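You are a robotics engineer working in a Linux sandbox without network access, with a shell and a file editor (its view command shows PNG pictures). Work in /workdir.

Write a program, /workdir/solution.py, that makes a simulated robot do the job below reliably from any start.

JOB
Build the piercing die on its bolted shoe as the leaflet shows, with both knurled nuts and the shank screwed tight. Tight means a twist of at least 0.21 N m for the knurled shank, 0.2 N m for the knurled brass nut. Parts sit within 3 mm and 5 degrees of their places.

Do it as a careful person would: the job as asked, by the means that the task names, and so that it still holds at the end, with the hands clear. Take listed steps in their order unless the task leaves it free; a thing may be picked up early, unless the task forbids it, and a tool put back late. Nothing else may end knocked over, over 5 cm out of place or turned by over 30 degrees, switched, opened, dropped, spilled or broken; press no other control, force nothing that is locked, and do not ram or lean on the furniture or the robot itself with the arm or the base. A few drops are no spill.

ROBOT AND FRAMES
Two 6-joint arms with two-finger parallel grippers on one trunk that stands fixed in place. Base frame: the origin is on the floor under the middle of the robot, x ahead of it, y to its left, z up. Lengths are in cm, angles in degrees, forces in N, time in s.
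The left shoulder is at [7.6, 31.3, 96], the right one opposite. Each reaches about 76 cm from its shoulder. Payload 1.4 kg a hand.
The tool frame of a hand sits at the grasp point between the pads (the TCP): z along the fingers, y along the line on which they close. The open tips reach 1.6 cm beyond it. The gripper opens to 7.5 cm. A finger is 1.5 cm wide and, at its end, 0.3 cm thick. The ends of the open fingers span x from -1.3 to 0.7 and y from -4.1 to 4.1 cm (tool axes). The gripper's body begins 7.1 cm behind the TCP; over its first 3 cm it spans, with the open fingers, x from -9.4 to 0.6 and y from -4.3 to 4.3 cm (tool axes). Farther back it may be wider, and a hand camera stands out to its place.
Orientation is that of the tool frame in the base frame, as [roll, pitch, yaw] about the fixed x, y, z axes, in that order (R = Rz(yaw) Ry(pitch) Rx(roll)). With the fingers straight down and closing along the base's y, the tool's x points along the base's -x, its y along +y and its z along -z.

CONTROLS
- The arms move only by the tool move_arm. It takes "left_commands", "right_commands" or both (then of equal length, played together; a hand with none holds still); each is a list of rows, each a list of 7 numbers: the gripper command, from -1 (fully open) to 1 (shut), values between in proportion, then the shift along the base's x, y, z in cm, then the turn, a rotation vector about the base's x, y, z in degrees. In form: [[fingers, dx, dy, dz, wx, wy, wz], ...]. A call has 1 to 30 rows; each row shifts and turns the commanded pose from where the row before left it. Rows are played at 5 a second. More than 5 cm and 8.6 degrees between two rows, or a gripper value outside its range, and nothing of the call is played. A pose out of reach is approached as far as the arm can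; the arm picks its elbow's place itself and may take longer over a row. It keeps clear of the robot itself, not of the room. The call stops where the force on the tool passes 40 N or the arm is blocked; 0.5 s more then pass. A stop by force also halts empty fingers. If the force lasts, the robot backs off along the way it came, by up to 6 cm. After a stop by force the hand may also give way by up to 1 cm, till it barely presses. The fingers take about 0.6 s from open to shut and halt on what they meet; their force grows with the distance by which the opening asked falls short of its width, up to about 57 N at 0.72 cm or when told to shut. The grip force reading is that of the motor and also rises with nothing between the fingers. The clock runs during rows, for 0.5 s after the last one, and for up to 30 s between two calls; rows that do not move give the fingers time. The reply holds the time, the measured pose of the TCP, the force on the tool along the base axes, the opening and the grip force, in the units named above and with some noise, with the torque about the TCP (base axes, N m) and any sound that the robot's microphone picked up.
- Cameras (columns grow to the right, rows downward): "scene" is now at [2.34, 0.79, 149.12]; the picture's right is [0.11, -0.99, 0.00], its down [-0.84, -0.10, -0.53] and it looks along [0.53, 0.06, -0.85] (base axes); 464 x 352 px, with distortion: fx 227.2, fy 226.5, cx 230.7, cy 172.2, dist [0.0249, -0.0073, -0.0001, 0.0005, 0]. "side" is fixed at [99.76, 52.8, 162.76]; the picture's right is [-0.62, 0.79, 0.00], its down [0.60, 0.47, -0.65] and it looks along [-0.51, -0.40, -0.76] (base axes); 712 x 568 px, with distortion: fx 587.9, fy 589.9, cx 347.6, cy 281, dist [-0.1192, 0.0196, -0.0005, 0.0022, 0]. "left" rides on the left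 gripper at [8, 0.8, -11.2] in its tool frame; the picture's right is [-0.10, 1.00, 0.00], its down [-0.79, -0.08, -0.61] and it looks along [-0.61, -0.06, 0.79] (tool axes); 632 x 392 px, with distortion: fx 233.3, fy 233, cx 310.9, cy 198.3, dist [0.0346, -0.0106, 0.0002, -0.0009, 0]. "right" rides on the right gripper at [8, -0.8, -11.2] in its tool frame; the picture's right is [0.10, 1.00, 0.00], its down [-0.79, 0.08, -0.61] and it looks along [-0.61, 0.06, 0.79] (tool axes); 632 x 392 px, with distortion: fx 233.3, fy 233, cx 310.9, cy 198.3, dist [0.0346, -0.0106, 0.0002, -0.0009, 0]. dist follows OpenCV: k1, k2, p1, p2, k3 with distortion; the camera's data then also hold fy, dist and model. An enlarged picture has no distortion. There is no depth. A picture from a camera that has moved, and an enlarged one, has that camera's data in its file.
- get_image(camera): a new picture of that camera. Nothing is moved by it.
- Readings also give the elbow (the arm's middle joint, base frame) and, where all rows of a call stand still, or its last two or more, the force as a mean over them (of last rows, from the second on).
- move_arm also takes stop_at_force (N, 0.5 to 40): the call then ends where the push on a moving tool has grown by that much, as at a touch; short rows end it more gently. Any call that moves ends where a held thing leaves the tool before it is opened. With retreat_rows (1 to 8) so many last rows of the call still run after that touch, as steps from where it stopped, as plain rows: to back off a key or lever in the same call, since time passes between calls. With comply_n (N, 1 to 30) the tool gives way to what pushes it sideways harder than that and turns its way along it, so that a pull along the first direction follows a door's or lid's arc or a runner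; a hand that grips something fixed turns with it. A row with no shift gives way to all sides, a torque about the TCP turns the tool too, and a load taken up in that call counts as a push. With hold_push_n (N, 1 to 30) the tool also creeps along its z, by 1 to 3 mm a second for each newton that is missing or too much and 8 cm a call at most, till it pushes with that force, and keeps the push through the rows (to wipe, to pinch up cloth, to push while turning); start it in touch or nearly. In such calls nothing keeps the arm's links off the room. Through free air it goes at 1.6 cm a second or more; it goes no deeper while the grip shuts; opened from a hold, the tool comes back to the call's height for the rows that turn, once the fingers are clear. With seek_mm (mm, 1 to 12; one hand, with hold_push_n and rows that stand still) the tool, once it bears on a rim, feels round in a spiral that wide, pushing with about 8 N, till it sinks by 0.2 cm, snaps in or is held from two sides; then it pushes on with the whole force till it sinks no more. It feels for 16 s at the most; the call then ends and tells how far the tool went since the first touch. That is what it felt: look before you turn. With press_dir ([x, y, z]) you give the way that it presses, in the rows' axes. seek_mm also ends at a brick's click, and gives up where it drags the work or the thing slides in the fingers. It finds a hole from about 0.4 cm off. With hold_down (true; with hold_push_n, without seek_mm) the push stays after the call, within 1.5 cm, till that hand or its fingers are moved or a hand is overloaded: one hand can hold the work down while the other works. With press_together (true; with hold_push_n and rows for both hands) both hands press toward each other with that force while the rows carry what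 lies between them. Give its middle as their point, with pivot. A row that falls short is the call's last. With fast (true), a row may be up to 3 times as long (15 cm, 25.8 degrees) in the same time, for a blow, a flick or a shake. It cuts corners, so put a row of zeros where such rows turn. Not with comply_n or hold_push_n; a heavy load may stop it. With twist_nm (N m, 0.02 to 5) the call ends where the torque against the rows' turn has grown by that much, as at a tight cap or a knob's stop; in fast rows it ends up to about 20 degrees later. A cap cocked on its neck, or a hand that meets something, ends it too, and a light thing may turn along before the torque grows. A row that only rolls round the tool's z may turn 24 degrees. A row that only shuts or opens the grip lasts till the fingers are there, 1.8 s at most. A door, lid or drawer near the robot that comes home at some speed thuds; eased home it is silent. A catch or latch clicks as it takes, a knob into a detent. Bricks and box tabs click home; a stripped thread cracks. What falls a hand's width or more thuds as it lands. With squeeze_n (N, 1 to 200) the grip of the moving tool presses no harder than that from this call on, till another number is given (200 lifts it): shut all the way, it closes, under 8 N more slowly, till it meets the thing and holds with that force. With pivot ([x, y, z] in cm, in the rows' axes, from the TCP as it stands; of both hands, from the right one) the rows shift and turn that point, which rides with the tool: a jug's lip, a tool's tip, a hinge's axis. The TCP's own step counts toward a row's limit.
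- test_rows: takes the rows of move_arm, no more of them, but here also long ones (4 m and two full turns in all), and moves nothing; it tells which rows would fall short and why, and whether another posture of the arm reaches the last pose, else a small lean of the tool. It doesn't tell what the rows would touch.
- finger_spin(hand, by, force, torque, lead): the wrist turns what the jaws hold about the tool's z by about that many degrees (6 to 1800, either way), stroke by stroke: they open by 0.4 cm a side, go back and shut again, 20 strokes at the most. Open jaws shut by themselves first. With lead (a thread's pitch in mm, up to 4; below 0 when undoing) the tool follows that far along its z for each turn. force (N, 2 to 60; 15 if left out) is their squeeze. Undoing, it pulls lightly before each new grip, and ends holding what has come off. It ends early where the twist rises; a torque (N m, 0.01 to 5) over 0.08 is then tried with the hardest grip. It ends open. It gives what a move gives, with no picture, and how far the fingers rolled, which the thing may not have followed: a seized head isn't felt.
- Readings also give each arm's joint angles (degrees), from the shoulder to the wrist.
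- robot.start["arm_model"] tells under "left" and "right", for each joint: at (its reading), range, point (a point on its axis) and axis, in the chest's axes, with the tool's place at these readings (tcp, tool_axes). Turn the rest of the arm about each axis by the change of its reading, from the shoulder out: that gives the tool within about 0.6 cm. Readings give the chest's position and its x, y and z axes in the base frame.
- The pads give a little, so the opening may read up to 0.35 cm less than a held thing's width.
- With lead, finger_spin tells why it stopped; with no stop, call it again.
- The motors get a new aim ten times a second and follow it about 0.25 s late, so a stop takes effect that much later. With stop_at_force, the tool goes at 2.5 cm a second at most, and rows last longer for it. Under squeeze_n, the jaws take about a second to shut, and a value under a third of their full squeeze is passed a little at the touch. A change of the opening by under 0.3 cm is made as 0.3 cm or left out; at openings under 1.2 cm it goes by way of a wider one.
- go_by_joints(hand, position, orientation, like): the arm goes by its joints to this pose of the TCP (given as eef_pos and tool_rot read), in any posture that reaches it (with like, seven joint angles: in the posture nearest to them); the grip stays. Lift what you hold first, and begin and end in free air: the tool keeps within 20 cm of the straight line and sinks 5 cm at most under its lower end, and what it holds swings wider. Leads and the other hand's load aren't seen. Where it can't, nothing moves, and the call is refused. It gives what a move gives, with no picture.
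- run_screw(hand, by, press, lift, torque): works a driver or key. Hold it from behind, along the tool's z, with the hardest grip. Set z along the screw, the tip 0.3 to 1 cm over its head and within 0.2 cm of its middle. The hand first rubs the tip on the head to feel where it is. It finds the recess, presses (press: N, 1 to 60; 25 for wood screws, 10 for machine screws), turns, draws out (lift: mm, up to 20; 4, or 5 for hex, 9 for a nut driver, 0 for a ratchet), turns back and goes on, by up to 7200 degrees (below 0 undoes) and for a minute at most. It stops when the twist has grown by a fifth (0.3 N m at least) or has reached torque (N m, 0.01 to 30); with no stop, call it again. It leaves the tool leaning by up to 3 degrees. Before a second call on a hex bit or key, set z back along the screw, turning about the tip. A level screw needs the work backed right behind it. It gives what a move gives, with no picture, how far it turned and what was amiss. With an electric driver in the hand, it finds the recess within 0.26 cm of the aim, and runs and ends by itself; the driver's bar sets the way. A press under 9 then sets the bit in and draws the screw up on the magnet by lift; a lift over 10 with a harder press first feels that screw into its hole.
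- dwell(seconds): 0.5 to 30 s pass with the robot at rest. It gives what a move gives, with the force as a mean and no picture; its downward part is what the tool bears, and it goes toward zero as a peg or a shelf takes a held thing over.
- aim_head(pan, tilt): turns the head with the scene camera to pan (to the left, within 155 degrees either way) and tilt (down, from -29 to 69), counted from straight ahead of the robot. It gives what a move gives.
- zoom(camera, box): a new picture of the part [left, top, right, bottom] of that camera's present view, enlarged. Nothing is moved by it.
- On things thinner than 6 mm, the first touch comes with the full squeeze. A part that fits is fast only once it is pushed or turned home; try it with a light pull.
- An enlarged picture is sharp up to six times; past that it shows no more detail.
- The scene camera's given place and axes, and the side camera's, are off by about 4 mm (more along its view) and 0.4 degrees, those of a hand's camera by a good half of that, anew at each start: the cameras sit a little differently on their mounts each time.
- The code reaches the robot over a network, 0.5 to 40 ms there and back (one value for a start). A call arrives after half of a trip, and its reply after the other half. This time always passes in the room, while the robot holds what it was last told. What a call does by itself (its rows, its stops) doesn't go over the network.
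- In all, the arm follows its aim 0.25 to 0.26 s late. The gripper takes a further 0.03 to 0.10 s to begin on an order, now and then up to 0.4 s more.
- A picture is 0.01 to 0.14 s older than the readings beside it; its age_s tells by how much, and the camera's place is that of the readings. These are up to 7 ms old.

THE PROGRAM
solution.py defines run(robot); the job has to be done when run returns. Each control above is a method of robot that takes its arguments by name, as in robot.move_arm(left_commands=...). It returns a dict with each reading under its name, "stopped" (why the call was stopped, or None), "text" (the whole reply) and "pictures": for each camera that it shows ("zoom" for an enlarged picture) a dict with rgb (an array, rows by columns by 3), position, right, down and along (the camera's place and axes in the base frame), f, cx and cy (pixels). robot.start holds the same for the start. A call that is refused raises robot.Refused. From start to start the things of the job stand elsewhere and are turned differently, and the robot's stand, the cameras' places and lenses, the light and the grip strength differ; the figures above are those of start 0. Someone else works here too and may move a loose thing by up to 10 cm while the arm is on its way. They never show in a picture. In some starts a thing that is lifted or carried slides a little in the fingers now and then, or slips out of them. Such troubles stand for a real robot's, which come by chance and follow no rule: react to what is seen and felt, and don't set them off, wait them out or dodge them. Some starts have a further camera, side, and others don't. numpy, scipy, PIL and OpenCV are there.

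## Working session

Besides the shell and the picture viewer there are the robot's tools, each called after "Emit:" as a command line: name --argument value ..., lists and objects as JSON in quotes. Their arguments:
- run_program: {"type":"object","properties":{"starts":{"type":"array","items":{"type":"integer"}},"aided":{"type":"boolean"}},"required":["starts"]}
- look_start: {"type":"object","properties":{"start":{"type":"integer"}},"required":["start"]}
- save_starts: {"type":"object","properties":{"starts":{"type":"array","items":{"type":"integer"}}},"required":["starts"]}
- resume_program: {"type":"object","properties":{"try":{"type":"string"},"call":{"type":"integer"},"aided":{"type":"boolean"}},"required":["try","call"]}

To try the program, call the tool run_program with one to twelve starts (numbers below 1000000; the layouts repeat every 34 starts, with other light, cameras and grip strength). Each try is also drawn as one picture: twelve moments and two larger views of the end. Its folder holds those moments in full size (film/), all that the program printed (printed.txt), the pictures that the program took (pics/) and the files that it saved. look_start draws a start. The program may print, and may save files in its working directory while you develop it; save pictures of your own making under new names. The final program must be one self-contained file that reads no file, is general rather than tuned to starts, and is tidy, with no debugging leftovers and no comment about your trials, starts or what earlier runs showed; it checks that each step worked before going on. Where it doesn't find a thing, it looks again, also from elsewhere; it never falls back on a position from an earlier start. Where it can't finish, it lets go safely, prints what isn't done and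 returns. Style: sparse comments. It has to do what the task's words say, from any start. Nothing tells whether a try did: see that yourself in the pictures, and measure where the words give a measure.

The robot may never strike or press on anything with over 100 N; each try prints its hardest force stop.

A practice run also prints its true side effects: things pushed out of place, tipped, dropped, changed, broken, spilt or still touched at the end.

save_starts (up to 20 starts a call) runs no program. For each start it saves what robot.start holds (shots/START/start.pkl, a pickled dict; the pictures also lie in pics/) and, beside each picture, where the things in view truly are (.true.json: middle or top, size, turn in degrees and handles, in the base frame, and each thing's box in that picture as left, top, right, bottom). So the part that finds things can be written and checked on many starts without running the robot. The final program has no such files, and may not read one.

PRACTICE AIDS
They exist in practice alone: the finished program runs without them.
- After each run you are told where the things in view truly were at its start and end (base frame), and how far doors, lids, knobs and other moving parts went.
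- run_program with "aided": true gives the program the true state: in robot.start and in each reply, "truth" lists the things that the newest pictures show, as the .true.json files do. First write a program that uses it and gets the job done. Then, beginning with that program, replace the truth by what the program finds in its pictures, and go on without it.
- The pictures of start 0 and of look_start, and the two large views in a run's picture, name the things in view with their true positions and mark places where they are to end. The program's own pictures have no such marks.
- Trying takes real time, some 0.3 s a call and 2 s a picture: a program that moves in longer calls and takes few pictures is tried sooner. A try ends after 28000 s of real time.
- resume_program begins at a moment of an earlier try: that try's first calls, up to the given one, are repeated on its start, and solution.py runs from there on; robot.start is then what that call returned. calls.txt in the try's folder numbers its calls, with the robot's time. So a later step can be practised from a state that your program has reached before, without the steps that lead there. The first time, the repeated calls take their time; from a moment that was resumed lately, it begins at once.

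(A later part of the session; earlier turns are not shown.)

```bash
cd /workdir; grep -v "   move\|found \| look \|checkpoint" /tmp/fake_start0/log.txt | cut -c1-170 | grep -v "hover\|steered\|dipped\|before grip\|gripped\|lowered\|stroke\|check" | tail -n 22; seq 2 13 | xargs -P2 -n1 python3 tools/fake.py 2>&1 | tail -30; for s in $(seq 0 13); do echo "== $s"; grep -A12 "TROUBLE\|SHOVE" /tmp/fake_start$s/log.txt | grep -v "   move\|found \| look \|checkpoint\|hover\|steered\|dipped\|before grip\|gripped\|lowered\|stroke\|check" | head -8|cut -c1-170; tail -1 /tmp/fake_start$s/log.txt; done
```

```text
301 406 PILLAR -8.5 left cost 3.4 tilt 30 [59.06 50.85 74.6 ] [-0.   -0.01  1.  ] final
318 424 PILLAR 8.5 left cost 3.2 tilt 30 [60.52 46.09 74.6 ] [-0.   -0.01  1.  ] final
337 441 SPRING -8.5 right cost 2.0 tilt -15 [ 52.36 -18.14  74.  ] [-0.  0.  1.] final
357 469   PRESS 5.382406839833491
361 484   pressed [-0.01  0.15 -1.38  0.2   0.24  0.04]
364 486 SPRING 8.5 right cost 4.0 tilt 0 [ 51.33 -44.8   74.  ] [-0.  0.  1.] [35. 10. 74.]
378 510   set down [ 0.05  0.02 -0.26  0.03 -0.09 -0.03]
379 511   set down [ 0.03  0.04 -0.75  0.13 -0.06 -0.02]
380 512 SPRING 8.5 left cost 0.5 tilt 0 [35.03 10.04 74.  ] [0. 0. 1.] final
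400 539 BUSH -8.5 right cost 2.7 tilt 20 [ 46.57 -33.51  74.  ] [-0.  0.  1.] final
418 560 BUSH 8.5 right cost 7.8 tilt 35 [62.59 -2.74 74.  ] [-0.  0.  1.] [35. 10. 74.]
429 572   set down [ 0.06  0.08 -0.13  0.22 -0.1  -0.  ]
430 573   set down [-0.01 -0.02 -0.92 -0.08  0.06  0.02]
431 574 BUSH 8.5 left cost 1.3 tilt 0 [34.99  9.98 74.  ] [0. 0. 1.] final
452 599 HOLDER 0 left cost 0.0 tilt 0 [ 34.43 -10.63  74.  ] [ 0. -0.  1.] final
470 620 PUNCH -1.6 left cost 10.4 tilt 35 [61.82 41.81 74.6 ] [-0.01 -0.01  1.  ] final
490 640 PUNCH 1.6 left cost 5.1 tilt -30 [62.99 37.99 74.6 ] [-0. -0.  1.] final
514 664 DISC 0 right cost 3.4 tilt 30 [ 62.99 -11.03  74.  ] [ 0. -0.  1.] final
534 687   PRESS 1.3
538 701   pressed [ 0.07  0.01 -1.07 -0.07 -0.15  0.04]
541 703 SHANK 0 left cost 8.0 tilt -45 [45.5  -9.56 75.64] [-0.99 -0.06 -0.1 ] final
The die is built, with both nuts and the shank tight.
3 t 788 pics 196 calls 593
2 t 787 pics 203 calls 601
4 t 845 pics 207 calls 631
5 t 798 pics 203 calls 624
6 t 883 pics 207 calls 638
7 t 779 pics 198 calls 577
8 t 822 pics 203 calls 619
9 t 890 pics 230 calls 708
10 t 792 pics 201 calls 606
11 t 765 pics 207 calls 612
12 t 758 pics 195 calls 581
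13 t 751 pics 202 calls 592
== 0
The die is built, with both nuts and the shank tight.
== 1
15 30 SHOVE block right [ 61.75 -12.71  75.9 ] [ 56.75 -12.71  75.9 ] [ 0.25  0.08 -0.97]
22 49 survey for ['block']
22 49 BLOCK 0 right cost 1.1 tilt 15 [55.65 -7.72 74.  ] [ 0. -0.  1.] final
--
167 205 SHOVE stripper left [67.33 14.11 75.8 ] [60.84 17.86 75.8 ] [ 0.49 -0.12 -0.87]
174 222 survey for ['stripper']
174 222 STRIPPER 0 left cost 4.4 tilt 35 [59.25 14.32 74.  ] [0. 0. 1.] final
The die is built, with both nuts and the shank tight.
== 2
The die is built, with both nuts and the shank tight.
== 3
The die is built, with both nuts and the shank tight.
== 4
The die is built, with both nuts and the shank tight.
== 5
The die is built, with both nuts and the shank tight.
== 6
The die is built, with both nuts and the shank tight.
== 7
The die is built, with both nuts and the shank tight.
== 8
The die is built, with both nuts and the shank tight.
== 9
The die is built, with both nuts and the shank tight.
== 10
The die is built, with both nuts and the shank tight.
== 11
The die is built, with both nuts and the shank tight.
== 12
The die is built, with both nuts and the shank tight.
== 13
The die is built, with both nuts and the shank tight.
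```

Emit:
run_program --starts '[0,1,3,9]'

```text
start 0: the program ran to its end; ended at 2676 s after 2706 calls; force stops 0; side effects: none; picture: runs/013_start0/film.png
truly, at the start (base frame, cm): black die block middle [39.6, 14.4, 74.8], turned 116.0 degrees; yellow stripper plate middle [46.1, 53.4, 74.4], turned 68.0 degrees; short locating pin middle [39.2, 54.9, 75.0], turned -16.0 degrees; red punch holder middle [35.1, -9.7, 76.2], turned -91.0 degrees; black backing disc middle [63.9, -10.0, 74.4], turned 139.0 degrees; guide pillar middle [59.7, 52.3, 80.0], turned -73.0 degrees; steel die button middle [40.7, 2.4, 74.8], turned -55.0 degrees; green spacer middle [40.8, 28.4, 74.5], turned -131.0 degrees; blue die spring middle [52.2, -43.9, 76.6], turned -131.0 degrees; brass guide bush middle [63.4, -1.7, 75.2], turned 12.0 degrees; piercing punch middle [62.6, 43.2, 77.2], turned -73.0 degrees; guide pillar middle [61.2, 47.5, 80.0], turned -73.0 degrees; steel die button middle [49.8, 25.3, 74.8], turned 125.0 degrees; green spacer middle [45.4, 44.3, 74.5], turned 164.0 degrees; blue die spring middle [53.2, -17.2, 76.6], turned -121.0 degrees; brass guide bush middle [47.4, -32.6, 75.2], turned 93.0 degrees
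truly, at the end (base frame, cm): black die block middle [49.9, 10.1, 77.2], turned 90.0 degrees; yellow stripper plate middle [50.0, 10.0, 79.4], turned -90.0 degrees; short locating pin middle [49.9, 10.1, 77.8], turned 4.0 degrees; red punch holder middle [49.9, 9.9, 84.6], turned -89.0 degrees; black backing disc middle [50.0, 9.9, 85.0], turned 178.0 degrees; guide pillar middle [49.9, 18.4, 79.8], turned -75.0 degrees; steel die button middle [50.0, 8.5, 77.2], turned 162.0 degrees; green spacer middle [50.0, 14.0, 78.5], turned 168.0 degrees; blue die spring middle [49.9, 18.5, 79.0], turned 49.0 degrees; brass guide bush middle [49.8, 18.4, 82.8], turned 46.0 degrees; piercing punch middle [49.9, 8.3, 81.9], turned -174.0 degrees; guide pillar middle [50.0, 1.5, 79.8], turned -84.0 degrees; steel die button middle [49.9, 11.7, 77.2], turned -66.0 degrees; green spacer middle [50.0, 6.0, 78.5], turned 92.0 degrees; blue die spring middle [50.1, 1.5, 79.0], turned -50.0 degrees; brass guide bush middle [50.0, 1.4, 82.8], turned 105.0 degrees

start 1: the program ran to its end; ended at 2461 s after 2288 calls; force stops 0; side effects: none; picture: runs/013_start1/film.png
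truly, at the start (base frame, cm): black die block middle [58.2, -9.1, 74.8], turned 99.0 degrees; yellow stripper plate middle [64.0, 13.4, 74.4], turned -119.0 degrees; short locating pin middle [61.4, -4.5, 75.0], turned 122.0 degrees; red punch holder middle [39.9, -31.0, 76.2], turned 154.0 degrees; black backing disc middle [37.1, -58.5, 74.4], turned 16.0 degrees; guide pillar middle [46.3, 18.4, 80.0], turned -73.0 degrees; steel die button middle [33.0, -6.3, 74.8], turned -34.0 degrees; green spacer middle [33.2, 22.6, 74.5], turned -33.0 degrees; blue die spring middle [30.2, -12.5, 76.6], turned 131.0 degrees; brass guide bush middle [46.2, -43.0, 75.2], turned 113.0 degrees; piercing punch middle [49.1, 9.3, 77.2], turned -73.0 degrees; guide pillar middle [47.8, 13.6, 80.0], turned -73.0 degrees; steel die button middle [47.0, 27.9, 74.8], turned -122.0 degrees; green spacer middle [34.2, 2.9, 74.5], turned -66.0 degrees; blue die spring middle [35.5, -19.5, 76.6], turned 167.0 degrees; brass guide bush middle [58.7, -51.5, 75.2], turned 145.0 degrees
truly, at the end (base frame, cm): black die block middle [45.0, -14.9, 77.2], turned 90.0 degrees; yellow stripper plate middle [45.0, -15.1, 79.4], turned -90.0 degrees; short locating pin middle [45.0, -15.0, 77.8], turned 98.0 degrees; red punch holder middle [45.0, -15.0, 84.6], turned -92.0 degrees; black backing disc middle [44.9, -14.9, 85.0], turned -77.0 degrees; guide pillar middle [45.2, -6.5, 79.8], turned -72.0 degrees; steel die button middle [45.0, -16.5, 77.2], turned 38.0 degrees; green spacer middle [45.0, -11.1, 78.5], turned -94.0 degrees; blue die spring middle [44.9, -23.6, 79.0], turned -170.0 degrees; brass guide bush middle [44.7, -23.5, 82.8], turned 103.0 degrees; piercing punch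 middle [45.0, -13.4, 81.9], turned -154.0 degrees; guide pillar middle [44.8, -23.5, 79.8], turned -98.0 degrees; steel die button middle [45.0, -13.3, 77.2], turned 155.0 degrees; green spacer middle [45.0, -19.0, 78.5], turned 42.0 degrees; blue die spring middle [45.1, -6.6, 79.0], turned -145.0 degrees; brass guide bush middle [45.3, -6.5, 82.8], turned 162.0 degrees

start 3: the program ran to its end; ended at 2441 s after 2593 calls; force stops 0; side effects: none; picture: runs/013_start3/film.png
truly, at the start (base frame, cm): black die block middle [59.0, 40.6, 74.8], turned -155.0 degrees; yellow stripper plate middle [43.9, 37.3, 74.4], turned -4.0 degrees; short locating pin middle [54.9, 6.0, 74.6], turned -65.0 degrees; red punch holder middle [30.9, -34.1, 76.2], turned -88.0 degrees; black backing disc middle [29.4, 1.2, 74.4], turned -12.0 degrees; guide pillar middle [51.0, 29.6, 80.0], turned -89.0 degrees; steel die button middle [35.4, 8.5, 74.8], turned -90.0 degrees; green spacer middle [29.1, 8.2, 74.5], turned -36.0 degrees; blue die spring middle [55.9, -38.4, 76.6], turned -146.0 degrees; brass guide bush middle [65.3, -34.8, 75.2], turned -178.0 degrees; piercing punch middle [51.2, 20.1, 77.2], turned -89.0 degrees; guide pillar middle [51.1, 24.6, 80.0], turned -89.0 degrees; steel die button middle [54.9, -4.9, 74.8], turned 115.0 degrees; green spacer middle [59.3, 28.1, 74.5], turned -102.0 degrees; blue die spring middle [41.6, -42.2, 76.6], turned 142.0 degrees; brass guide bush middle [49.1, -46.8, 75.2], turned 64.0 degrees
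truly, at the end (base frame, cm): black die block middle [44.9, -4.9, 77.2], turned 90.0 degrees; yellow stripper plate middle [45.0, -5.0, 79.4], turned -90.0 degrees; short locating pin middle [44.9, -5.0, 77.9], turned 46.0 degrees; red punch holder middle [45.0, -5.1, 84.6], turned 90.0 degrees; black backing disc middle [45.1, -5.1, 85.0], turned -86.0 degrees; guide pillar middle [45.0, 3.5, 79.8], turned -115.0 degrees; steel die button middle [44.9, -6.5, 77.2], turned -17.0 degrees; green spacer middle [45.0, -8.9, 78.5], turned 1.0 degrees; blue die spring middle [45.1, 3.5, 79.0], turned -73.0 degrees; brass guide bush middle [45.0, 3.4, 82.8], turned -173.0 degrees; piercing punch middle [45.1, -3.5, 81.9], turned -78.0 degrees; guide pillar middle [45.0, -13.5, 79.8], turned 136.0 degrees; steel die button middle [44.9, -3.3, 77.2], turned 129.0 degrees; green spacer middle [45.0, -1.0, 78.5], turned -149.0 degrees; blue die spring middle [45.1, -13.5, 79.0], turned -130.0 degrees; brass guide bush middle [45.0, -13.6, 82.8], turned 76.0 degrees

start 9: the program ran to its end; ended at 3420 s after 3666 calls; force stops 0; side effects: none; picture: runs/013_start9/film.png
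truly, at the start (base frame, cm): black die block middle [44.6, 23.2, 74.8], turned 173.0 degrees; yellow stripper plate middle [44.6, 41.9, 74.4], turned 46.0 degrees; short locating pin middle [52.6, 39.3, 75.0], turned 155.0 degrees; red punch holder middle [41.2, -22.6, 76.2], turned -56.0 degrees; black backing disc middle [37.5, -39.8, 74.4], turned -151.0 degrees; guide pillar middle [65.2, 32.1, 80.0], turned -93.0 degrees; steel die button middle [39.1, 0.8, 74.8], turned -131.0 degrees; green spacer middle [64.2, 8.4, 74.5], turned -8.0 degrees; blue die spring middle [45.7, -42.4, 76.6], turned -35.0 degrees; brass guide bush middle [55.2, -45.5, 75.2], turned 125.0 degrees; piercing punch middle [64.7, 22.6, 77.2], turned -93.0 degrees; guide pillar middle [64.9, 27.1, 80.0], turned -93.0 degrees; steel die button middle [50.8, 30.3, 74.8], turned 83.0 degrees; green spacer middle [51.0, 14.8, 74.5], turned 36.0 degrees; blue die spring middle [62.6, -21.6, 76.6], turned 44.0 degrees; brass guide bush middle [54.2, -37.1, 75.2], turned -162.0 degrees
truly, at the end (base frame, cm): black die block middle [55.1, -4.9, 77.2], turned 90.0 degrees; yellow stripper plate middle [54.9, -5.0, 79.4], turned 90.0 degrees; short locating pin middle [55.1, -4.9, 77.9], turned 143.0 degrees; red punch holder middle [54.8, -5.1, 84.6], turned -90.0 degrees; black backing disc middle [54.7, -5.1, 85.0], turned -7.0 degrees; guide pillar middle [54.9, 3.5, 79.8], turned -90.0 degrees; steel die button middle [55.0, -6.6, 77.2], turned -61.0 degrees; green spacer middle [55.0, -1.0, 78.5], turned -54.0 degrees; blue die spring middle [55.0, -13.5, 79.0], turned -132.0 degrees; brass guide bush middle [54.8, -13.5, 82.8], turned -165.0 degrees; piercing punch middle [54.8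, -3.5, 82.0], turned 179.0 degrees; guide pillar middle [54.9, -13.5, 79.8], turned 161.0 degrees; steel die button middle [55.1, -3.4, 77.2], turned 108.0 degrees; green spacer middle [55.0, -9.0, 78.5], turned 85.0 degrees; blue die spring middle [55.0, 3.5, 79.0], turned 44.0 degrees; brass guide bush middle [54.8, 3.5, 82.8], turned -105.0 degrees
```

```bash
cd /workdir; for s in 0 1 3 9; do echo "== $s"; grep "^[0-9]* [0-9]* [A-Z]\|TROUBLE\|^[a-zA-Z]" runs/013_start$s/log.txt | grep -v "TROUBLE $" | cut -c1-130 | head -70; done
```

```text
== 0
30 42 BLOCK 0 left cost 0.2 tilt 0 [39.01 13.38 74.  ] [0. 0. 1.] final
49 70 BUTTON -1.6 left cost 0.5 tilt 0 [39.97  1.42 74.  ] [-0. -0.  1.] final
68 95 BUTTON 1.6 left cost 1.0 tilt 0 [49.15 24.08 74.  ] [0. 0. 1.] final
87 118 PIN 0 left cost 0.2 tilt 0 [38.71 53.59 74.  ] [ 0. -0.  1.] final
119 147 SPACER -4 left cost 0.9 tilt 10 [44.85 43.03 74.  ] [0. 0. 1.] final
167 189 SPACER 4 left cost 0.5 tilt 0 [40.25 27.27 74.  ] [0. 0. 1.] final
189 213 STRIPPER 0 left cost 0.0 tilt 0 [45.6  52.09 74.  ] [0. 0. 1.] final
209 241 NUT -4 left cost 0.8 tilt -5 [43.16 -3.9  74.  ] [-0.  0.  1.] final
279 358 NUT 4 right cost 4.9 tilt 20 [ 60.82 -27.07  74.  ] [ 0. -0.  1.] [36.  9. 74.]
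295 385 NUT 4 left cost 0.5 tilt 0 [36.05  9.05 74.  ] [0. 0. 1.] final
354 500 PILLAR -8.5 left cost 3.4 tilt 30 [60.54 46.09 74.6 ] [-0. -0.  1.] final
373 522 PILLAR 8.5 left cost 3.2 tilt 30 [59.07 50.86 74.6 ] [-0.   -0.01  1.  ] final
397 548 SPRING -8.5 right cost 2.8 tilt 25 [ 52.37 -18.15  74.  ] [-0.  0.  1.] final
420 580 SPRING 8.5 right cost 4.0 tilt 0 [ 51.35 -44.81  74.  ] [-0.  0.  1.] [36.  9. 74.]
432 601 SPRING 8.5 left cost 0.5 tilt 0 [36.07  8.98 74.  ] [0. 0. 1.] final
455 634 BUSH -8.5 right cost 3.6 tilt 25 [ 46.59 -33.53  74.  ] [0. 0. 1.] final
474 660 BUSH 8.5 right cost 8.4 tilt 40 [62.59 -2.75 74.  ] [0. 0. 1.] [36.  9. 74.]
488 678 BUSH 8.5 left cost 1.3 tilt 0 [36.03  9.05 74.  ] [0. 0. 1.] final
bush: the bush slipped out of the fingers
513 703 BUSH 8.5 left cost 1.3 tilt 0 [36.39  8.84 74.  ] [-0.  0.  1.] final
532 728 HOLDER 0 left cost 0.0 tilt 0 [ 34.44 -10.65  74.  ] [ 0. -0.  1.] final
557 762 PUNCH -1.6 left cost 9.1 tilt 25 [61.77 41.78 74.6 ] [-0.   -0.01  1.  ] final
589 797 PUNCH 1.6 left cost 4.6 tilt -25 [62.96 37.99 74.6 ] [-0. -0.  1.] final
punch: out of reach
609 811 PUNCH 1.6 left cost 4.8 tilt -30 [62.84 37.97 74.61] [ 0.01 -0.01  1.  ] final
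punch: the fingers missed the punch
633 834 PUNCH 1.6 left cost 6.0 tilt -20 [62.97 38.57 74.61] [0.02 0.01 1.  ] final
637 840 PUNCH 1.6 left cost 7.2 tilt -30 [64.33 39.54 74.6 ] [ 0.   -0.01  1.  ] final
675 877 DISC 0 right cost 4.6 tilt 35 [ 63.   -11.06  74.  ] [ 0. -0.  1.] final
698 909 SHANK 0 left cost 8.0 tilt -45 [45.44 -8.86 75.64] [-0.99 -0.1  -0.1 ] final
shank: the shank did not go in
911 1083 SHANK 0 left cost 0.1 tilt -5 [36.12  8.45 74.  ] [0. 0. 1.] final
shank: the shank did not go in
1107 1231 SHANK 0 left cost 0.2 tilt -5 [38.03 30.07 74.  ] [0. 0. 1.] final
shank: the shank did not go in
1289 1376 SHANK 0 left cost 0.3 tilt -5 [35.92  9.03 74.  ] [0. 0. 1.] final
shank: the shank did not go in
1461 1522 SHANK 0 left cost 0.5 tilt 10 [38.27 29.68 74.  ] [0. 0. 1.] final
shank: the shank did not go in
1645 1673 SHANK 0 left cost 1.2 tilt -5 [37.95 29.87 74.  ] [0. 0. 1.] final
shank: the shank did not go in
1837 1833 SHANK 0 left cost 0.5 tilt 10 [36.19  8.8  74.  ] [0. 0. 1.] final
shank: the shank did not go in
2063 2054 SHANK 0 left cost 0.2 tilt -5 [38.09 29.74 74.  ] [0. 0. 1.] final
shank: the shank did not go in
2291 2300 SHANK 0 left cost 0.2 tilt -5 [35.72  9.06 74.  ] [0. 0. 1.] final
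shank: the shank did not go in
2495 2489 SHANK 0 left cost 0.4 tilt 10 [38.16 29.72 74.  ] [0. 0. 1.] final
shank: the shank did not go in
Stopped: the shank could not be fitted
Not done: shank
== 1
27 40 SHOVE block right [ 58.14 -15.89  75.9 ] [ 55.64 -11.56  75.9 ] [ 0.25  0.08 -0.97]
45 57 BLOCK 0 right cost 6.5 tilt 40 [56.81 -7.22 74.  ] [ 0. -0.  1.] final
67 86 BUTTON -1.6 right cost 0.5 tilt 0 [32.21 -5.89 74.  ] [0. 0. 1.] final
84 107 BUTTON 1.6 left cost 4.0 tilt 0 [46.   27.93 74.  ] [0. 0. 1.] [30. -4. 74.]
99 132 BUTTON 1.6 right cost 0.5 tilt 0 [29.97 -3.91 74.  ] [0. 0. 1.] final
120 160 PIN 0 right cost 3.6 tilt 30 [60.19 -4.12 74.  ] [-0.  0.  1.] final
158 196 SPACER -4 right cost 0.5 tilt 0 [33.39  3.17 74.  ] [-0. -0.  1.] final
176 218 SPACER 4 right cost 3.2 tilt 25 [32.43 22.67 74.  ] [-0. -0.  1.] final
197 242 SHOVE stripper left [65.74 11.3  75.8 ] [59.24 15.05 75.8 ] [ 0.48 -0.15 -0.87]
216 268 SHOVE stripper left [67.57 17.89 75.8 ] [60.07 17.89 75.8 ] [ 0.49 -0.1  -0.87]
234 290 SHOVE stripper left [65.15 15.04 75.8 ] [60.82 17.54 75.8 ] [ 0.49 -0.12 -0.87]
252 311 SHOVE stripper left [64.57 15.51 75.8 ] [60.24 18.01 75.8 ] [ 0.49 -0.11 -0.87]
270 332 SHOVE stripper left [64.   15.73 75.98] [57.51 19.48 75.98] [ 0.49 -0.11 -0.87]
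288 354 SHOVE stripper left [63.59 14.98 75.98] [58.59 14.98 75.98] [ 0.48 -0.13 -0.87]
306 376 SHOVE stripper left [60.49  7.3  75.98] [60.49 12.3  75.98] [ 0.47 -0.18 -0.87]
324 398 STRIPPER 0 left cost 6.2 tilt -30 [59.21 16.75 74.  ] [0. 0. 1.] [31.  0. 74.]
338 421 STRIPPER 0 right cost 0.0 tilt 0 [31.07 -0.13 74.  ] [0. 0. 1.] final
359 451 NUT -4 right cost 0.5 tilt 0 [ 49.97 -50.92  74.  ] [ 0. -0.  1.] final
424 568 NUT 4 right cost 1.0 tilt 10 [ 34.83 -11.84  74.  ] [ 0. -0.  1.] final
487 681 PILLAR -8.5 right cost 4.6 tilt 35 [46.79 13.86 74.6 ] [ 0.   -0.01  1.  ] final
507 706 PILLAR 8.5 left cost 0.8 tilt -15 [45.31 18.59 74.6 ] [ 0.   -0.01  1.  ] final
534 737 SPRING -8.5 right cost 0.5 tilt 0 [ 29.45 -12.09  74.  ] [-0.  0.  1.] final
553 766 SPRING 8.5 right cost 0.8 tilt 5 [ 34.67 -18.96  74.  ] [-0.  0.  1.] final
572 788 BUSH -8.5 right cost 1.3 tilt 0 [ 45.27 -42.19  74.  ] [ 0. -0.  1.] final
596 815 BUSH 8.5 right cost 2.6 tilt -15 [ 57.49 -50.45  74.  ] [ 0. -0.  1.] final
628 849 HOLDER 0 right cost 0.0 tilt 0 [ 39.04 -30.33  74.  ] [ 0. -0.  1.] final
649 881 PUNCH -1.6 right cost 4.2 tilt -20 [49.31  5.74 74.6 ] [-0.01  0.01  1.  ] final
690 927 PUNCH 1.6 left cost 7.1 tilt 40 [48.12  9.55 74.6 ] [-0.01 -0.    1.  ] final
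721 964 DISC 0 right cost 0.1 tilt 0 [ 36.35 -57.64  74.  ] [ 0. -0.  1.] final
748 999 SHANK 0 right cost 13.4 tilt -95 [ 55.54 -62.29  75.64] [ 0.63  0.77 -0.1 ] [ 38.   -49.99  75.64]
761 1019 SHANK 0 right cost 8.0 tilt -45 [ 37.82 -49.9   75.64] [ 0.    0.99 -0.1 ] final
shank: the shank did not go in
954 1185 SHANK 0 right cost 8.0 tilt -45 [ 39.5  -41.    75.64] [-0.48  0.87 -0.1 ] final
shank: the shank did not go in
1207 1404 SHANK 0 right cost 8.7 tilt -45 [30.04  1.07 75.64] [-0.   -0.99 -0.1 ] final
shank: the shank did not go in
1432 1595 SHANK 0 right cost 9.5 tilt -50 [ 38.35 -41.32  75.64] [-0.03  0.99 -0.1 ] [ 38.   -39.    74.21]
1448 1617 SHANK 0 right cost 0.2 tilt 0 [ 38.13 -39.09  74.  ] [0. 0. 1.] final
shank: the shank did not go in
1634 1774 SHANK 0 right cost 0.1 tilt 5 [ 38.1  -38.23  74.  ] [0. 0. 1.] final
shank: the shank did not go in
1831 1970 SHANK 0 right cost 0.1 tilt 0 [31.1  -1.68 74.  ] [ 0. -0.  1.] final
shank: the shank did not go in
2038 2155 SHANK 0 right cost 0.0 tilt 0 [ 38.1  -38.64  74.  ] [ 0. -0.  1.] final
The die is built, with both nuts and the shank tight.
== 3
36 45 BLOCK 0 left cost 1.0 tilt 15 [60.34 41.29 74.  ] [-0. -0.  1.] final
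58 77 BUTTON -1.6 right cost 0.5 tilt 0 [36.69  9.03 74.  ] [ 0. -0.  1.] final
82 109 BUTTON 1.6 right cost 1.9 tilt -10 [56.26 -4.16 74.  ] [ 0. -0.  1.] final
100 130 PIN 0 left cost 42.7 tilt -75 [57.18  7.11 74.6 ] [-0.91 -0.4   0.  ] [37.  14.6 74.6]
116 159 PIN 0 left cost 38.4 tilt 55 [36.96 14.63 74.6 ] [0. 1. 0.] [31. -8. 74.]
128 181 PIN 0 right cost 0.1 tilt 0 [31.15 -8.18 74.  ] [0. 0. 1.] final
163 218 SPACER -4 right cost 0.5 tilt 0 [30.44  8.66 74.  ] [ 0. -0.  1.] final
183 239 SPACER 4 left cost 1.6 tilt -5 [60.61 28.77 74.  ] [-0. -0.  1.] final
209 271 STRIPPER 0 left cost 2.8 tilt 25 [45.1  37.84 74.  ] [-0. -0.  1.] final
252 314 NUT -4 right cost 0.5 tilt 0 [ 33.96 -16.11  74.  ] [-0. -0.  1.] final
312 429 NUT 4 right cost 0.5 tilt 0 [38.08 -3.48 74.  ] [-0.  0.  1.] final
372 535 PILLAR -8.5 left cost 3.2 tilt 30 [52.41 25.23 74.6 ] [-0.01 -0.01  1.  ] final
394 568 PILLAR 8.5 left cost 0.0 tilt 0 [52.31 30.21 74.6 ] [-0.01 -0.    1.  ] final
431 603 SPRING -8.5 right cost 0.5 tilt 0 [ 42.98 -41.32  74.  ] [-0. -0.  1.] final
452 634 SPRING 8.5 right cost 1.9 tilt -10 [ 57.3  -37.59  74.  ] [-0. -0.  1.] final
476 663 BUSH -8.5 right cost 1.3 tilt 0 [ 50.63 -45.95  74.  ] [-0. -0.  1.] final
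501 693 BUSH 8.5 right cost 4.5 tilt 30 [ 66.8  -34.03  74.  ] [-0. -0.  1.] final
526 721 HOLDER 0 right cost 0.0 tilt 0 [ 32.33 -33.29  74.  ] [ 0. -0.  1.] final
holder: the holder slipped out of the fingers
557 740 HOLDER 0 right cost 0.0 tilt 0 [ 33.51 -32.88  74.  ] [ 0. -0.  1.] final
578 771 PUNCH -1.6 right cost 7.7 tilt 40 [52.55 16.74 74.6 ] [-0.01 -0.    1.  ] final
601 800 PUNCH 1.6 left cost 6.4 tilt -15 [52.46 20.71 74.6 ] [-0.01 -0.    1.  ] final
765 938 DISC 0 right cost 0.1 tilt 0 [30.76  1.73 74.  ] [ 0. -0.  1.] final
disc: the disc slipped out of the fingers
795 963 DISC 0 right cost 0.1 tilt 0 [31.13  1.81 74.  ] [ 0. -0.  1.] final
815 990 SHANK 0 right cost 8.0 tilt -45 [ 50.11 -39.62  75.64] [-0.2   0.97 -0.1 ] final
shank: the shank did not go in
1030 1166 SHANK 0 right cost 8.0 tilt -45 [ 39.19 -33.94  75.64] [-0.5   0.86 -0.1 ] final
shank: the shank did not go in
1302 1395 SHANK 0 right cost 8.7 tilt -45 [ 33.6  -13.57  75.64] [-0.04 -0.99 -0.1 ] final
shank: the shank did not go in
1502 1558 SHANK 0 right cost 0.4 tilt -5 [ 38.38 -31.41  74.  ] [-0. -0.  1.] final
shank: the shank did not go in
1653 1678 SHANK 0 right cost 0.4 tilt 10 [ 38.2  -31.36  74.  ] [-0. -0.  1.] final
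shank: the shank did not go in
1889 1860 SHANK 0 right cost 0.1 tilt 0 [ 32.82 -15.8   74.  ] [-0. -0.  1.] final
shank: the shank did not go in
2069 2011 SHANK 0 right cost 0.1 tilt -5 [ 38.11 -31.81  74.  ] [-0. -0.  1.] final
shank: the shank did not go in
2328 2228 SHANK 0 right cost 0.4 tilt 10 [ 37.74 -31.49  74.  ] [-0. -0.  1.] final
shank: the shank did not go in
2557 2410 SHANK 0 right cost 0.8 tilt -5 [ 37.81 -31.61  74.  ] [-0. -0.  1.] final
shank: the shank slipped out of the fingers
2585 2426 SHANK 0 right cost 0.4 tilt 10 [ 38.34 -31.77  74.  ] [-0. -0.  1.] final
shank: the shank slipped out of the fingers
Stopped: the shank could not be fitted
Not done: shank
== 9
36 42 BLOCK 0 left cost 5.9 tilt 0 [44.34 23.9  74.  ] [ 0. -0.  1.] [41. 12. 74.]
49 64 BLOCK 0 right cost 2.4 tilt -15 [41.05 11.98 74.  ] [0. 0. 1.] final
111 124 BUTTON -1.6 right cost 2.8 tilt 20 [38.79  1.64 74.  ] [ 0. -0.  1.] final
207 194 BUTTON 1.6 left cost 6.1 tilt 0 [50.41 30.95 74.  ] [0. 0. 1.] [43. -7. 74.]
223 222 BUTTON 1.6 right cost 2.6 tilt -15 [43.1 -7.1 74. ] [0. 0. 1.] final
246 256 PIN 0 left cost 3.7 tilt 30 [52.28 40.02 74.  ] [-0. -0.  1.] final
307 309 SPACER -4 left cost 4.4 tilt 0 [50.6 15.6 74. ] [-0. -0.  1.] [43. -7. 74.]
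323 331 SPACER -4 right cost 0.9 tilt -10 [42.95 -6.9  74.  ] [0. 0. 1.] final
348 367 SPACER 4 left cost 4.8 tilt 30 [63.68  9.22 74.  ] [0. 0. 1.] final
374 401 STRIPPER 0 left cost 5.5 tilt 15 [44.33 42.59 74.  ] [0. 0. 1.] [43. -7. 74.]
stripper: the stripper slipped out of the fingers
402 418 STRIPPER 0 left cost 5.5 tilt 15 [44.24 42.61 74.  ] [0. 0. 1.] [43. -7. 74.]
415 439 STRIPPER 0 right cost 1.5 tilt -15 [43.03 -7.03 74.  ] [0. 0. 1.] final
436 475 NUT -4 right cost 0.9 tilt -10 [45.11  1.62 74.  ] [ 0. -0.  1.] final
nut: the nut does not run down its thread
nut: out of reach
nut: out of reach
nut: the fingers came off the knurl
667 728 NUT 4 right cost 2.8 tilt 25 [ 61.51 -43.79  74.  ] [ 0. -0.  1.] final
766 864 PILLAR -8.5 left cost 7.3 tilt 45 [64.43 27.84 74.6 ] [ 0.   -0.01  1.  ] final
790 898 PILLAR 8.5 left cost 3.2 tilt 30 [64.73 32.82 74.6 ] [-0.   -0.01  1.  ] final
808 919 SPRING -8.5 right cost 1.9 tilt -10 [ 45.35 -41.15  74.  ] [-0.  0.  1.] final
832 952 SPRING 8.5 right cost 5.7 tilt 35 [ 62.04 -20.6   74.  ] [-0.  0.  1.] final
854 978 BUSH -8.5 right cost 2.9 tilt -10 [ 54.68 -44.21  74.  ] [ 0. -0.  1.] final
877 1007 BUSH 8.5 right cost 5.7 tilt 35 [ 53.73 -35.87  74.  ] [ 0. -0.  1.] final
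899 1034 HOLDER 0 right cost 2.3 tilt 0 [ 40.96 -21.64  74.  ] [ 0. -0.  1.] final
922 1061 PUNCH -1.6 left cost 15.0 tilt 50 [63.93 19.37 74.6 ] [-0.   -0.01  1.  ] final
punch: the punch did not go in
1178 1258 PUNCH -1.6 right cost 4.9 tilt -30 [ 43.56 -25.06  74.  ] [-0. -0.  1.] final
1224 1313 PUNCH 1.6 left cost 9.8 tilt 45 [63.95 23.39 74.6 ] [-0.   -0.01  1.  ] final
1265 1357 DISC 0 right cost 2.0 tilt -20 [ 37.23 -38.7   74.  ] [ 0. -0.  1.] final
1288 1389 SHANK 0 right cost 8.0 tilt -45 [ 72.96 -45.95  75.64] [-0.85  0.51 -0.1 ] final
shank: the shank did not go in
1496 1561 SHANK 0 right cost 2.3 tilt 25 [ 42.92 -31.76  74.  ] [ 0. -0.  1.] final
shank: the shank did not go in
1737 1759 SHANK 0 right cost 2.8 tilt -25 [ 42.92 -31.25  74.  ] [ 0. -0.  1.] final
shank: the shank did not go in
2009 1987 SHANK 0 right cost 3.5 tilt -25 [ 42.63 -31.22  74.  ] [ 0. -0.  1.] final
shank: the shank did not go in
2274 2205 SHANK 0 right cost 2.4 tilt 25 [ 43.34 -31.24  74.  ] [ 0. -0.  1.] final
shank: the shank did not go in
2454 2362 SHANK 0 right cost 2.5 tilt -25 [40.96 -4.14 74.  ] [ 0. -0.  1.] final
shank: the shank did not go in
2644 2537 SHANK 0 right cost 3.1 tilt 25 [ 43.34 -31.55  74.  ] [ 0. -0.  1.] final
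shank: the shank did not go in
2902 2752 SHANK 0 right cost 2.6 tilt 25 [ 42.59 -31.16  74.  ] [ 0. -0.  1.] final
shank: the shank did not go in
3159 2966 SHANK 0 right cost 3.2 tilt -25 [ 42.76 -31.59  74.  ] [ 0. -0.  1.] final
shank: the shank did not go in
3434 3205 SHANK 0 right cost 2.5 tilt 25 [ 43.51 -31.4   74.  ] [ 0. -0.  1.] final
shank: the shank did not go in
Stopped: the shank could not be fitted
Not done: shank
```

View /workdir/runs/013_start0/film.png

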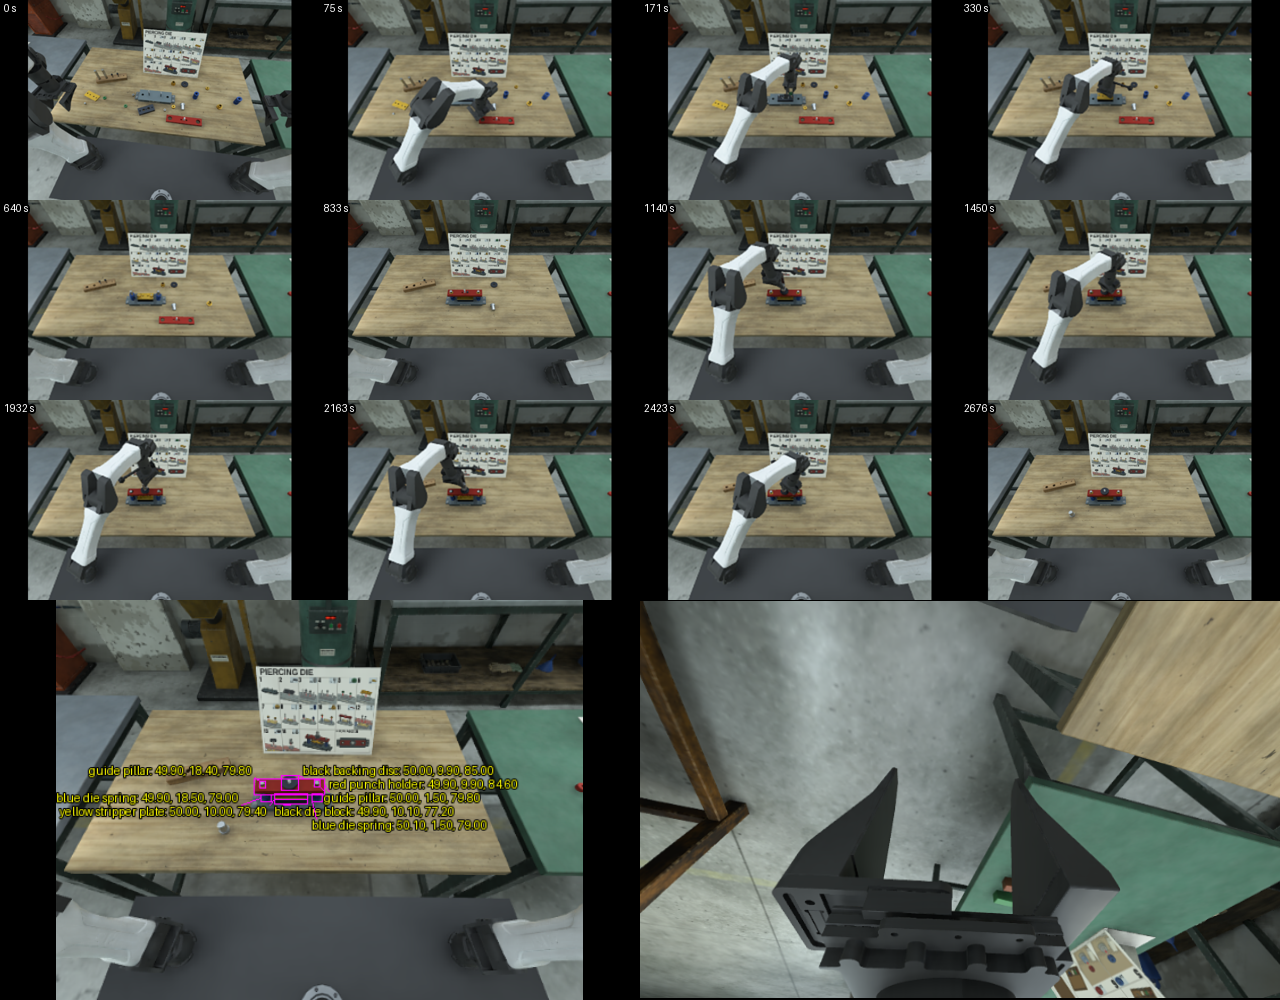

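```bash
cd /workdir
awk '$1>=698 && $1<=800' runs/013_start0/log.txt | grep -v "   move\|found \|checkpoint" | cut -c1-190 | head -70; grep checkpoint runs/013_start0/log.txt | tail -2
```

```text
698 909   check disc 0.84 [ 0.02 -0.02  0.05 -0.39  0.33 -0.  ] hand [ 0.09 -0.05  0.03  0.08 -0.09 -0.11]
698 909 SHANK 0 left cost 8.0 tilt -45 [45.44 -8.86 75.64] [-0.99 -0.1  -0.1 ] final
702 925   look shank 0.91 body [-0.38 -0.06  0.    0.   -0.02  1.11] hand [ 0.14  0.02 -0.3  -0.    0.11 -0.  ]
704 926   look shank 0.91 body [-0.02 -0.02  0.01  0.   -0.01  0.09] hand [ 0.18  0.19 -0.05  0.02  0.03  0.01]
706 928   before grip [ 0.07  0.08 -0.03  0.08  0.02  0.14]
707 929   gripped 2.36 57.5 [0.07 0.1  0.03 0.08 0.02 0.15]
711 936   seat look 0.98 0.99 1.03 held [-0.06 -0.07 -0.03  0.03 -0.41 -0.  ] hand [0.07 0.14 0.18 0.2  0.04 0.23]
714 939   seat look 0.97 0.98 1.03 held [ 0.   -0.   -0.    0.01 -0.06  0.  ] hand [-0.02  0.   -0.02 -0.06  0.09  0.1 ]
714 939   hover [ 0.03 -0.09  0.13 -0.1  -0.32 -0.01] 1.5
715 940   steered [-0.01 -0.01  0.    0.23 -0.52 -0.22] 0.6
716 942   dipped [-0.04 -0.17  0.46 -0.49 -0.54 -0.22]
717 943   dipped [-0.07 -0.24  0.42 -1.99  0.44  0.16]
719 943   seat look 0.98 0.99 1.02 held [-0.    0.    0.    0.1   0.05  0.  ] hand [ 0.13  0.21  0.07 -0.06 -0.1   0.16]
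719 943   probed [ 0.06 -0.03  0.49 -1.95  0.39  0.32]
722 945   seat look 0.98 0.99 1.02 held [-0.   -0.   -0.    0.02  0.03 -0.  ] hand [-0.01  0.02 -0.1  -0.   -0.02  0.03]
722 945   hover [-0.09  0.01 -0.25 -1.94  1.34  0.39] 2.1
724 948   steered [-0.03 -0.01 -0.16 -0.08  0.15  0.1 ] 0.5
726 948   seat look 0.98 0.98 1.03 held [ 0.   -0.   -0.    0.02 -0.01  0.  ] hand [-0.06 -0.18  0.06 -0.04  0.02 -0.09]
726 948   hover [-0.09 -0.19 -0.1  -0.1   0.16  0.01] 3.4
729 951   steered [-0.04 -0.01 -0.01  0.79  0.39  0.69] 1.0
731 951   seat look 0.98 0.99 1.02 held [ 0.    0.   -0.    0.02  0.02 -0.  ] hand [-0.03 -0.02 -0.03 -0.    0.02 -0.04]
731 951   hover [-0.07 -0.03 -0.05  0.8   0.43  0.65] 1.3
734 954   steered [ 0.01 -0.01  0.    0.88 -0.28  0.37] 0.8
735 956   dipped [-0.   -0.16  0.43  0.19 -0.46  0.39]
736 957   dipped [-0.16 -0.16  0.02 -1.09  0.91  0.62]
738 957   seat look 0.98 0.99 1.01 held [-0.    0.01  0.    0.72 -0.06  0.  ] hand [ 0.17  0.2   0.04 -0.05 -0.16  0.08]
738 957   probed [ 0.02  0.08  0.06 -0.42  0.69  0.71]
741 960   seat look 0.98 0.99 1.02 held [-0.   -0.   -0.    0.01  0.02 -0.  ] hand [-0.09 -0.02 -0.11 -0.02  0.   -0.01]
741 960   hover [-0.13  0.13 -0.68 -0.33  1.51  0.69] 2.8
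746 964   steered [ 0.1  -0.07  0.5  -0.41 -0.79  0.71] 1.8
748 964   seat look 0.98 0.98 1.02 held [-0.   -0.   -0.   -0.03  0.01 -0.  ] hand [-0.04 -0.03  0.06 -0.06  0.07 -0.16]
748 964   hover [ 0.08 -0.1   0.57 -0.5  -0.72  0.55] 2.3
751 968   steered [-0.04  0.   -0.05  0.05  0.1   0.85] 0.5
753 968   seat look 0.98 0.99 1.02 held [ 0.   -0.   -0.    0.02 -0.01  0.  ] hand [ 0.05 -0.   -0.05 -0.03 -0.01  0.02]
753 968   hover [ 0.01 -0.   -0.1   0.04  0.09  0.87] 0.6
754 970   dipped [-0.02 -0.14  0.35 -0.78  0.04  1.01]
755 972   dipped [ 0.   -0.14  0.34 -2.28  1.19  1.46]
757 972   seat look 0.98 0.99 1.02 held [-0.    0.    0.    0.05  0.05 -0.  ] hand [ 0.03  0.11  0.11  0.03 -0.01  0.22]
757 972   probed [ 0.03 -0.03  0.46 -2.2   1.23  1.68]
760 973   seat look 0.98 0.99 1.01 held [-0.   -0.   -0.    0.03  0.01 -0.  ] hand [ 0.02  0.01 -0.07  0.05 -0.01  0.06]
760 973   hover [-0.11  0.02 -0.25 -2.13  2.36  1.85] 2.7
762 976   steered [-0.05 -0.03 -0.06  0.34  0.65  1.2 ] 1.0
764 976   seat look 0.98 0.99 1.03 held [ 0.    0.    0.   -0.01 -0.   -0.  ] hand [-0.12 -0.18  0.08 -0.    0.05 -0.11]
764 976   hover [-0.16 -0.2   0.03  0.32  0.69  1.08] 4.4
767 979   steered [-0.03  0.01 -0.    0.28  0.03  1.05] 0.6
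769 979   seat look 0.98 0.99 1.03 held [-0.    0.    0.   -0.    0.02  0.  ] hand [-0.04 -0.07 -0.04  0.04  0.09 -0.09]
769 979   hover [-0.07 -0.05 -0.04  0.31  0.14  0.96] 1.3
774 984   steered [-0.25  0.02 -0.18  0.6   0.56  1.05] 3.6
775 985   dipped [-0.18 -0.16  0.07 -0.17  0.48  1.04]
776 987   dipped [-0.17 -0.23  0.07 -0.55  0.7   1.05]
778 987   seat look 0.98 0.98 1.02 held [ 0.    0.   -0.    0.12 -0.03  0.  ] hand [ 0.2   0.25 -0.02 -0.01  0.02  0.13]
778 987   probed [ 0.02  0.03  0.05 -0.44  0.69  1.18]
781 989   seat look 0.98 0.99 1.01 held [-0.    0.    0.    0.01  0.01 -0.  ] hand [ 0.01 -0.02 -0.05 -0.04 -0.03 -0.02]
781 989   hover [-0.13  0.09 -0.7  -0.38  1.67  1.24] 2.5
786 994   steered [-0.09  0.02  0.09 -1.04  0.36  0.86] 2.0
788 994   seat look 0.98 0.99 1.02 held [-0.    0.    0.    0.02 -0.01  0.  ] hand [ 0.   -0.05  0.05 -0.06  0.06 -0.03]
788 994   hover [-0.08 -0.04  0.14 -1.08  0.41  0.82] 2.2
789 996   steered [ 0.05  0.    0.07 -0.86 -0.28  0.59] 0.9
791 996   seat look 0.99 0.99 1.00 held [-0.   -0.   -0.   -0.02  0.01  0.  ] hand [-0.1   0.01 -0.04  0.09  0.18 -0.12]
791 996   hover [-0.05  0.01  0.03 -0.79 -0.09  0.48] 1.1
792 998   dipped [-0.15 -0.05  0.02 -1.14  0.13  0.52]
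793 999   dipped [-0.11 -0.07  0.02 -1.4   0.5   0.68]
795 999   seat look 0.98 0.99 1.01 held [ 0.    0.01  0.    0.86  0.02 -0.  ] hand [ 0.15  0.06  0.04 -0.02  0.02  0.2 ]
795 999   probed [ 0.02  0.04  0.06 -0.55  0.53  0.88]
798 1002   seat look 0.98 0.99 1.01 held [ 0.    0.   -0.    0.05  0.01 -0.  ] hand [ 0.06 -0.03 -0.   -0.03 -0.05  0.05]
798 1002   hover [-0.12  0.08 -0.7  -0.43  1.69  0.99] 2.5
698 909 checkpoint {'move_arm': (448, 2853), 'zoom': (242, 347), 'aim_head': (4, 11), 'get_image': (4, 5)} cpu 99
698 909 checkpoint {'move_arm': (448, 2853), 'zoom': (242, 347), 'aim_head': (4, 11), 'get_image': (4, 5)} cpu 99
```

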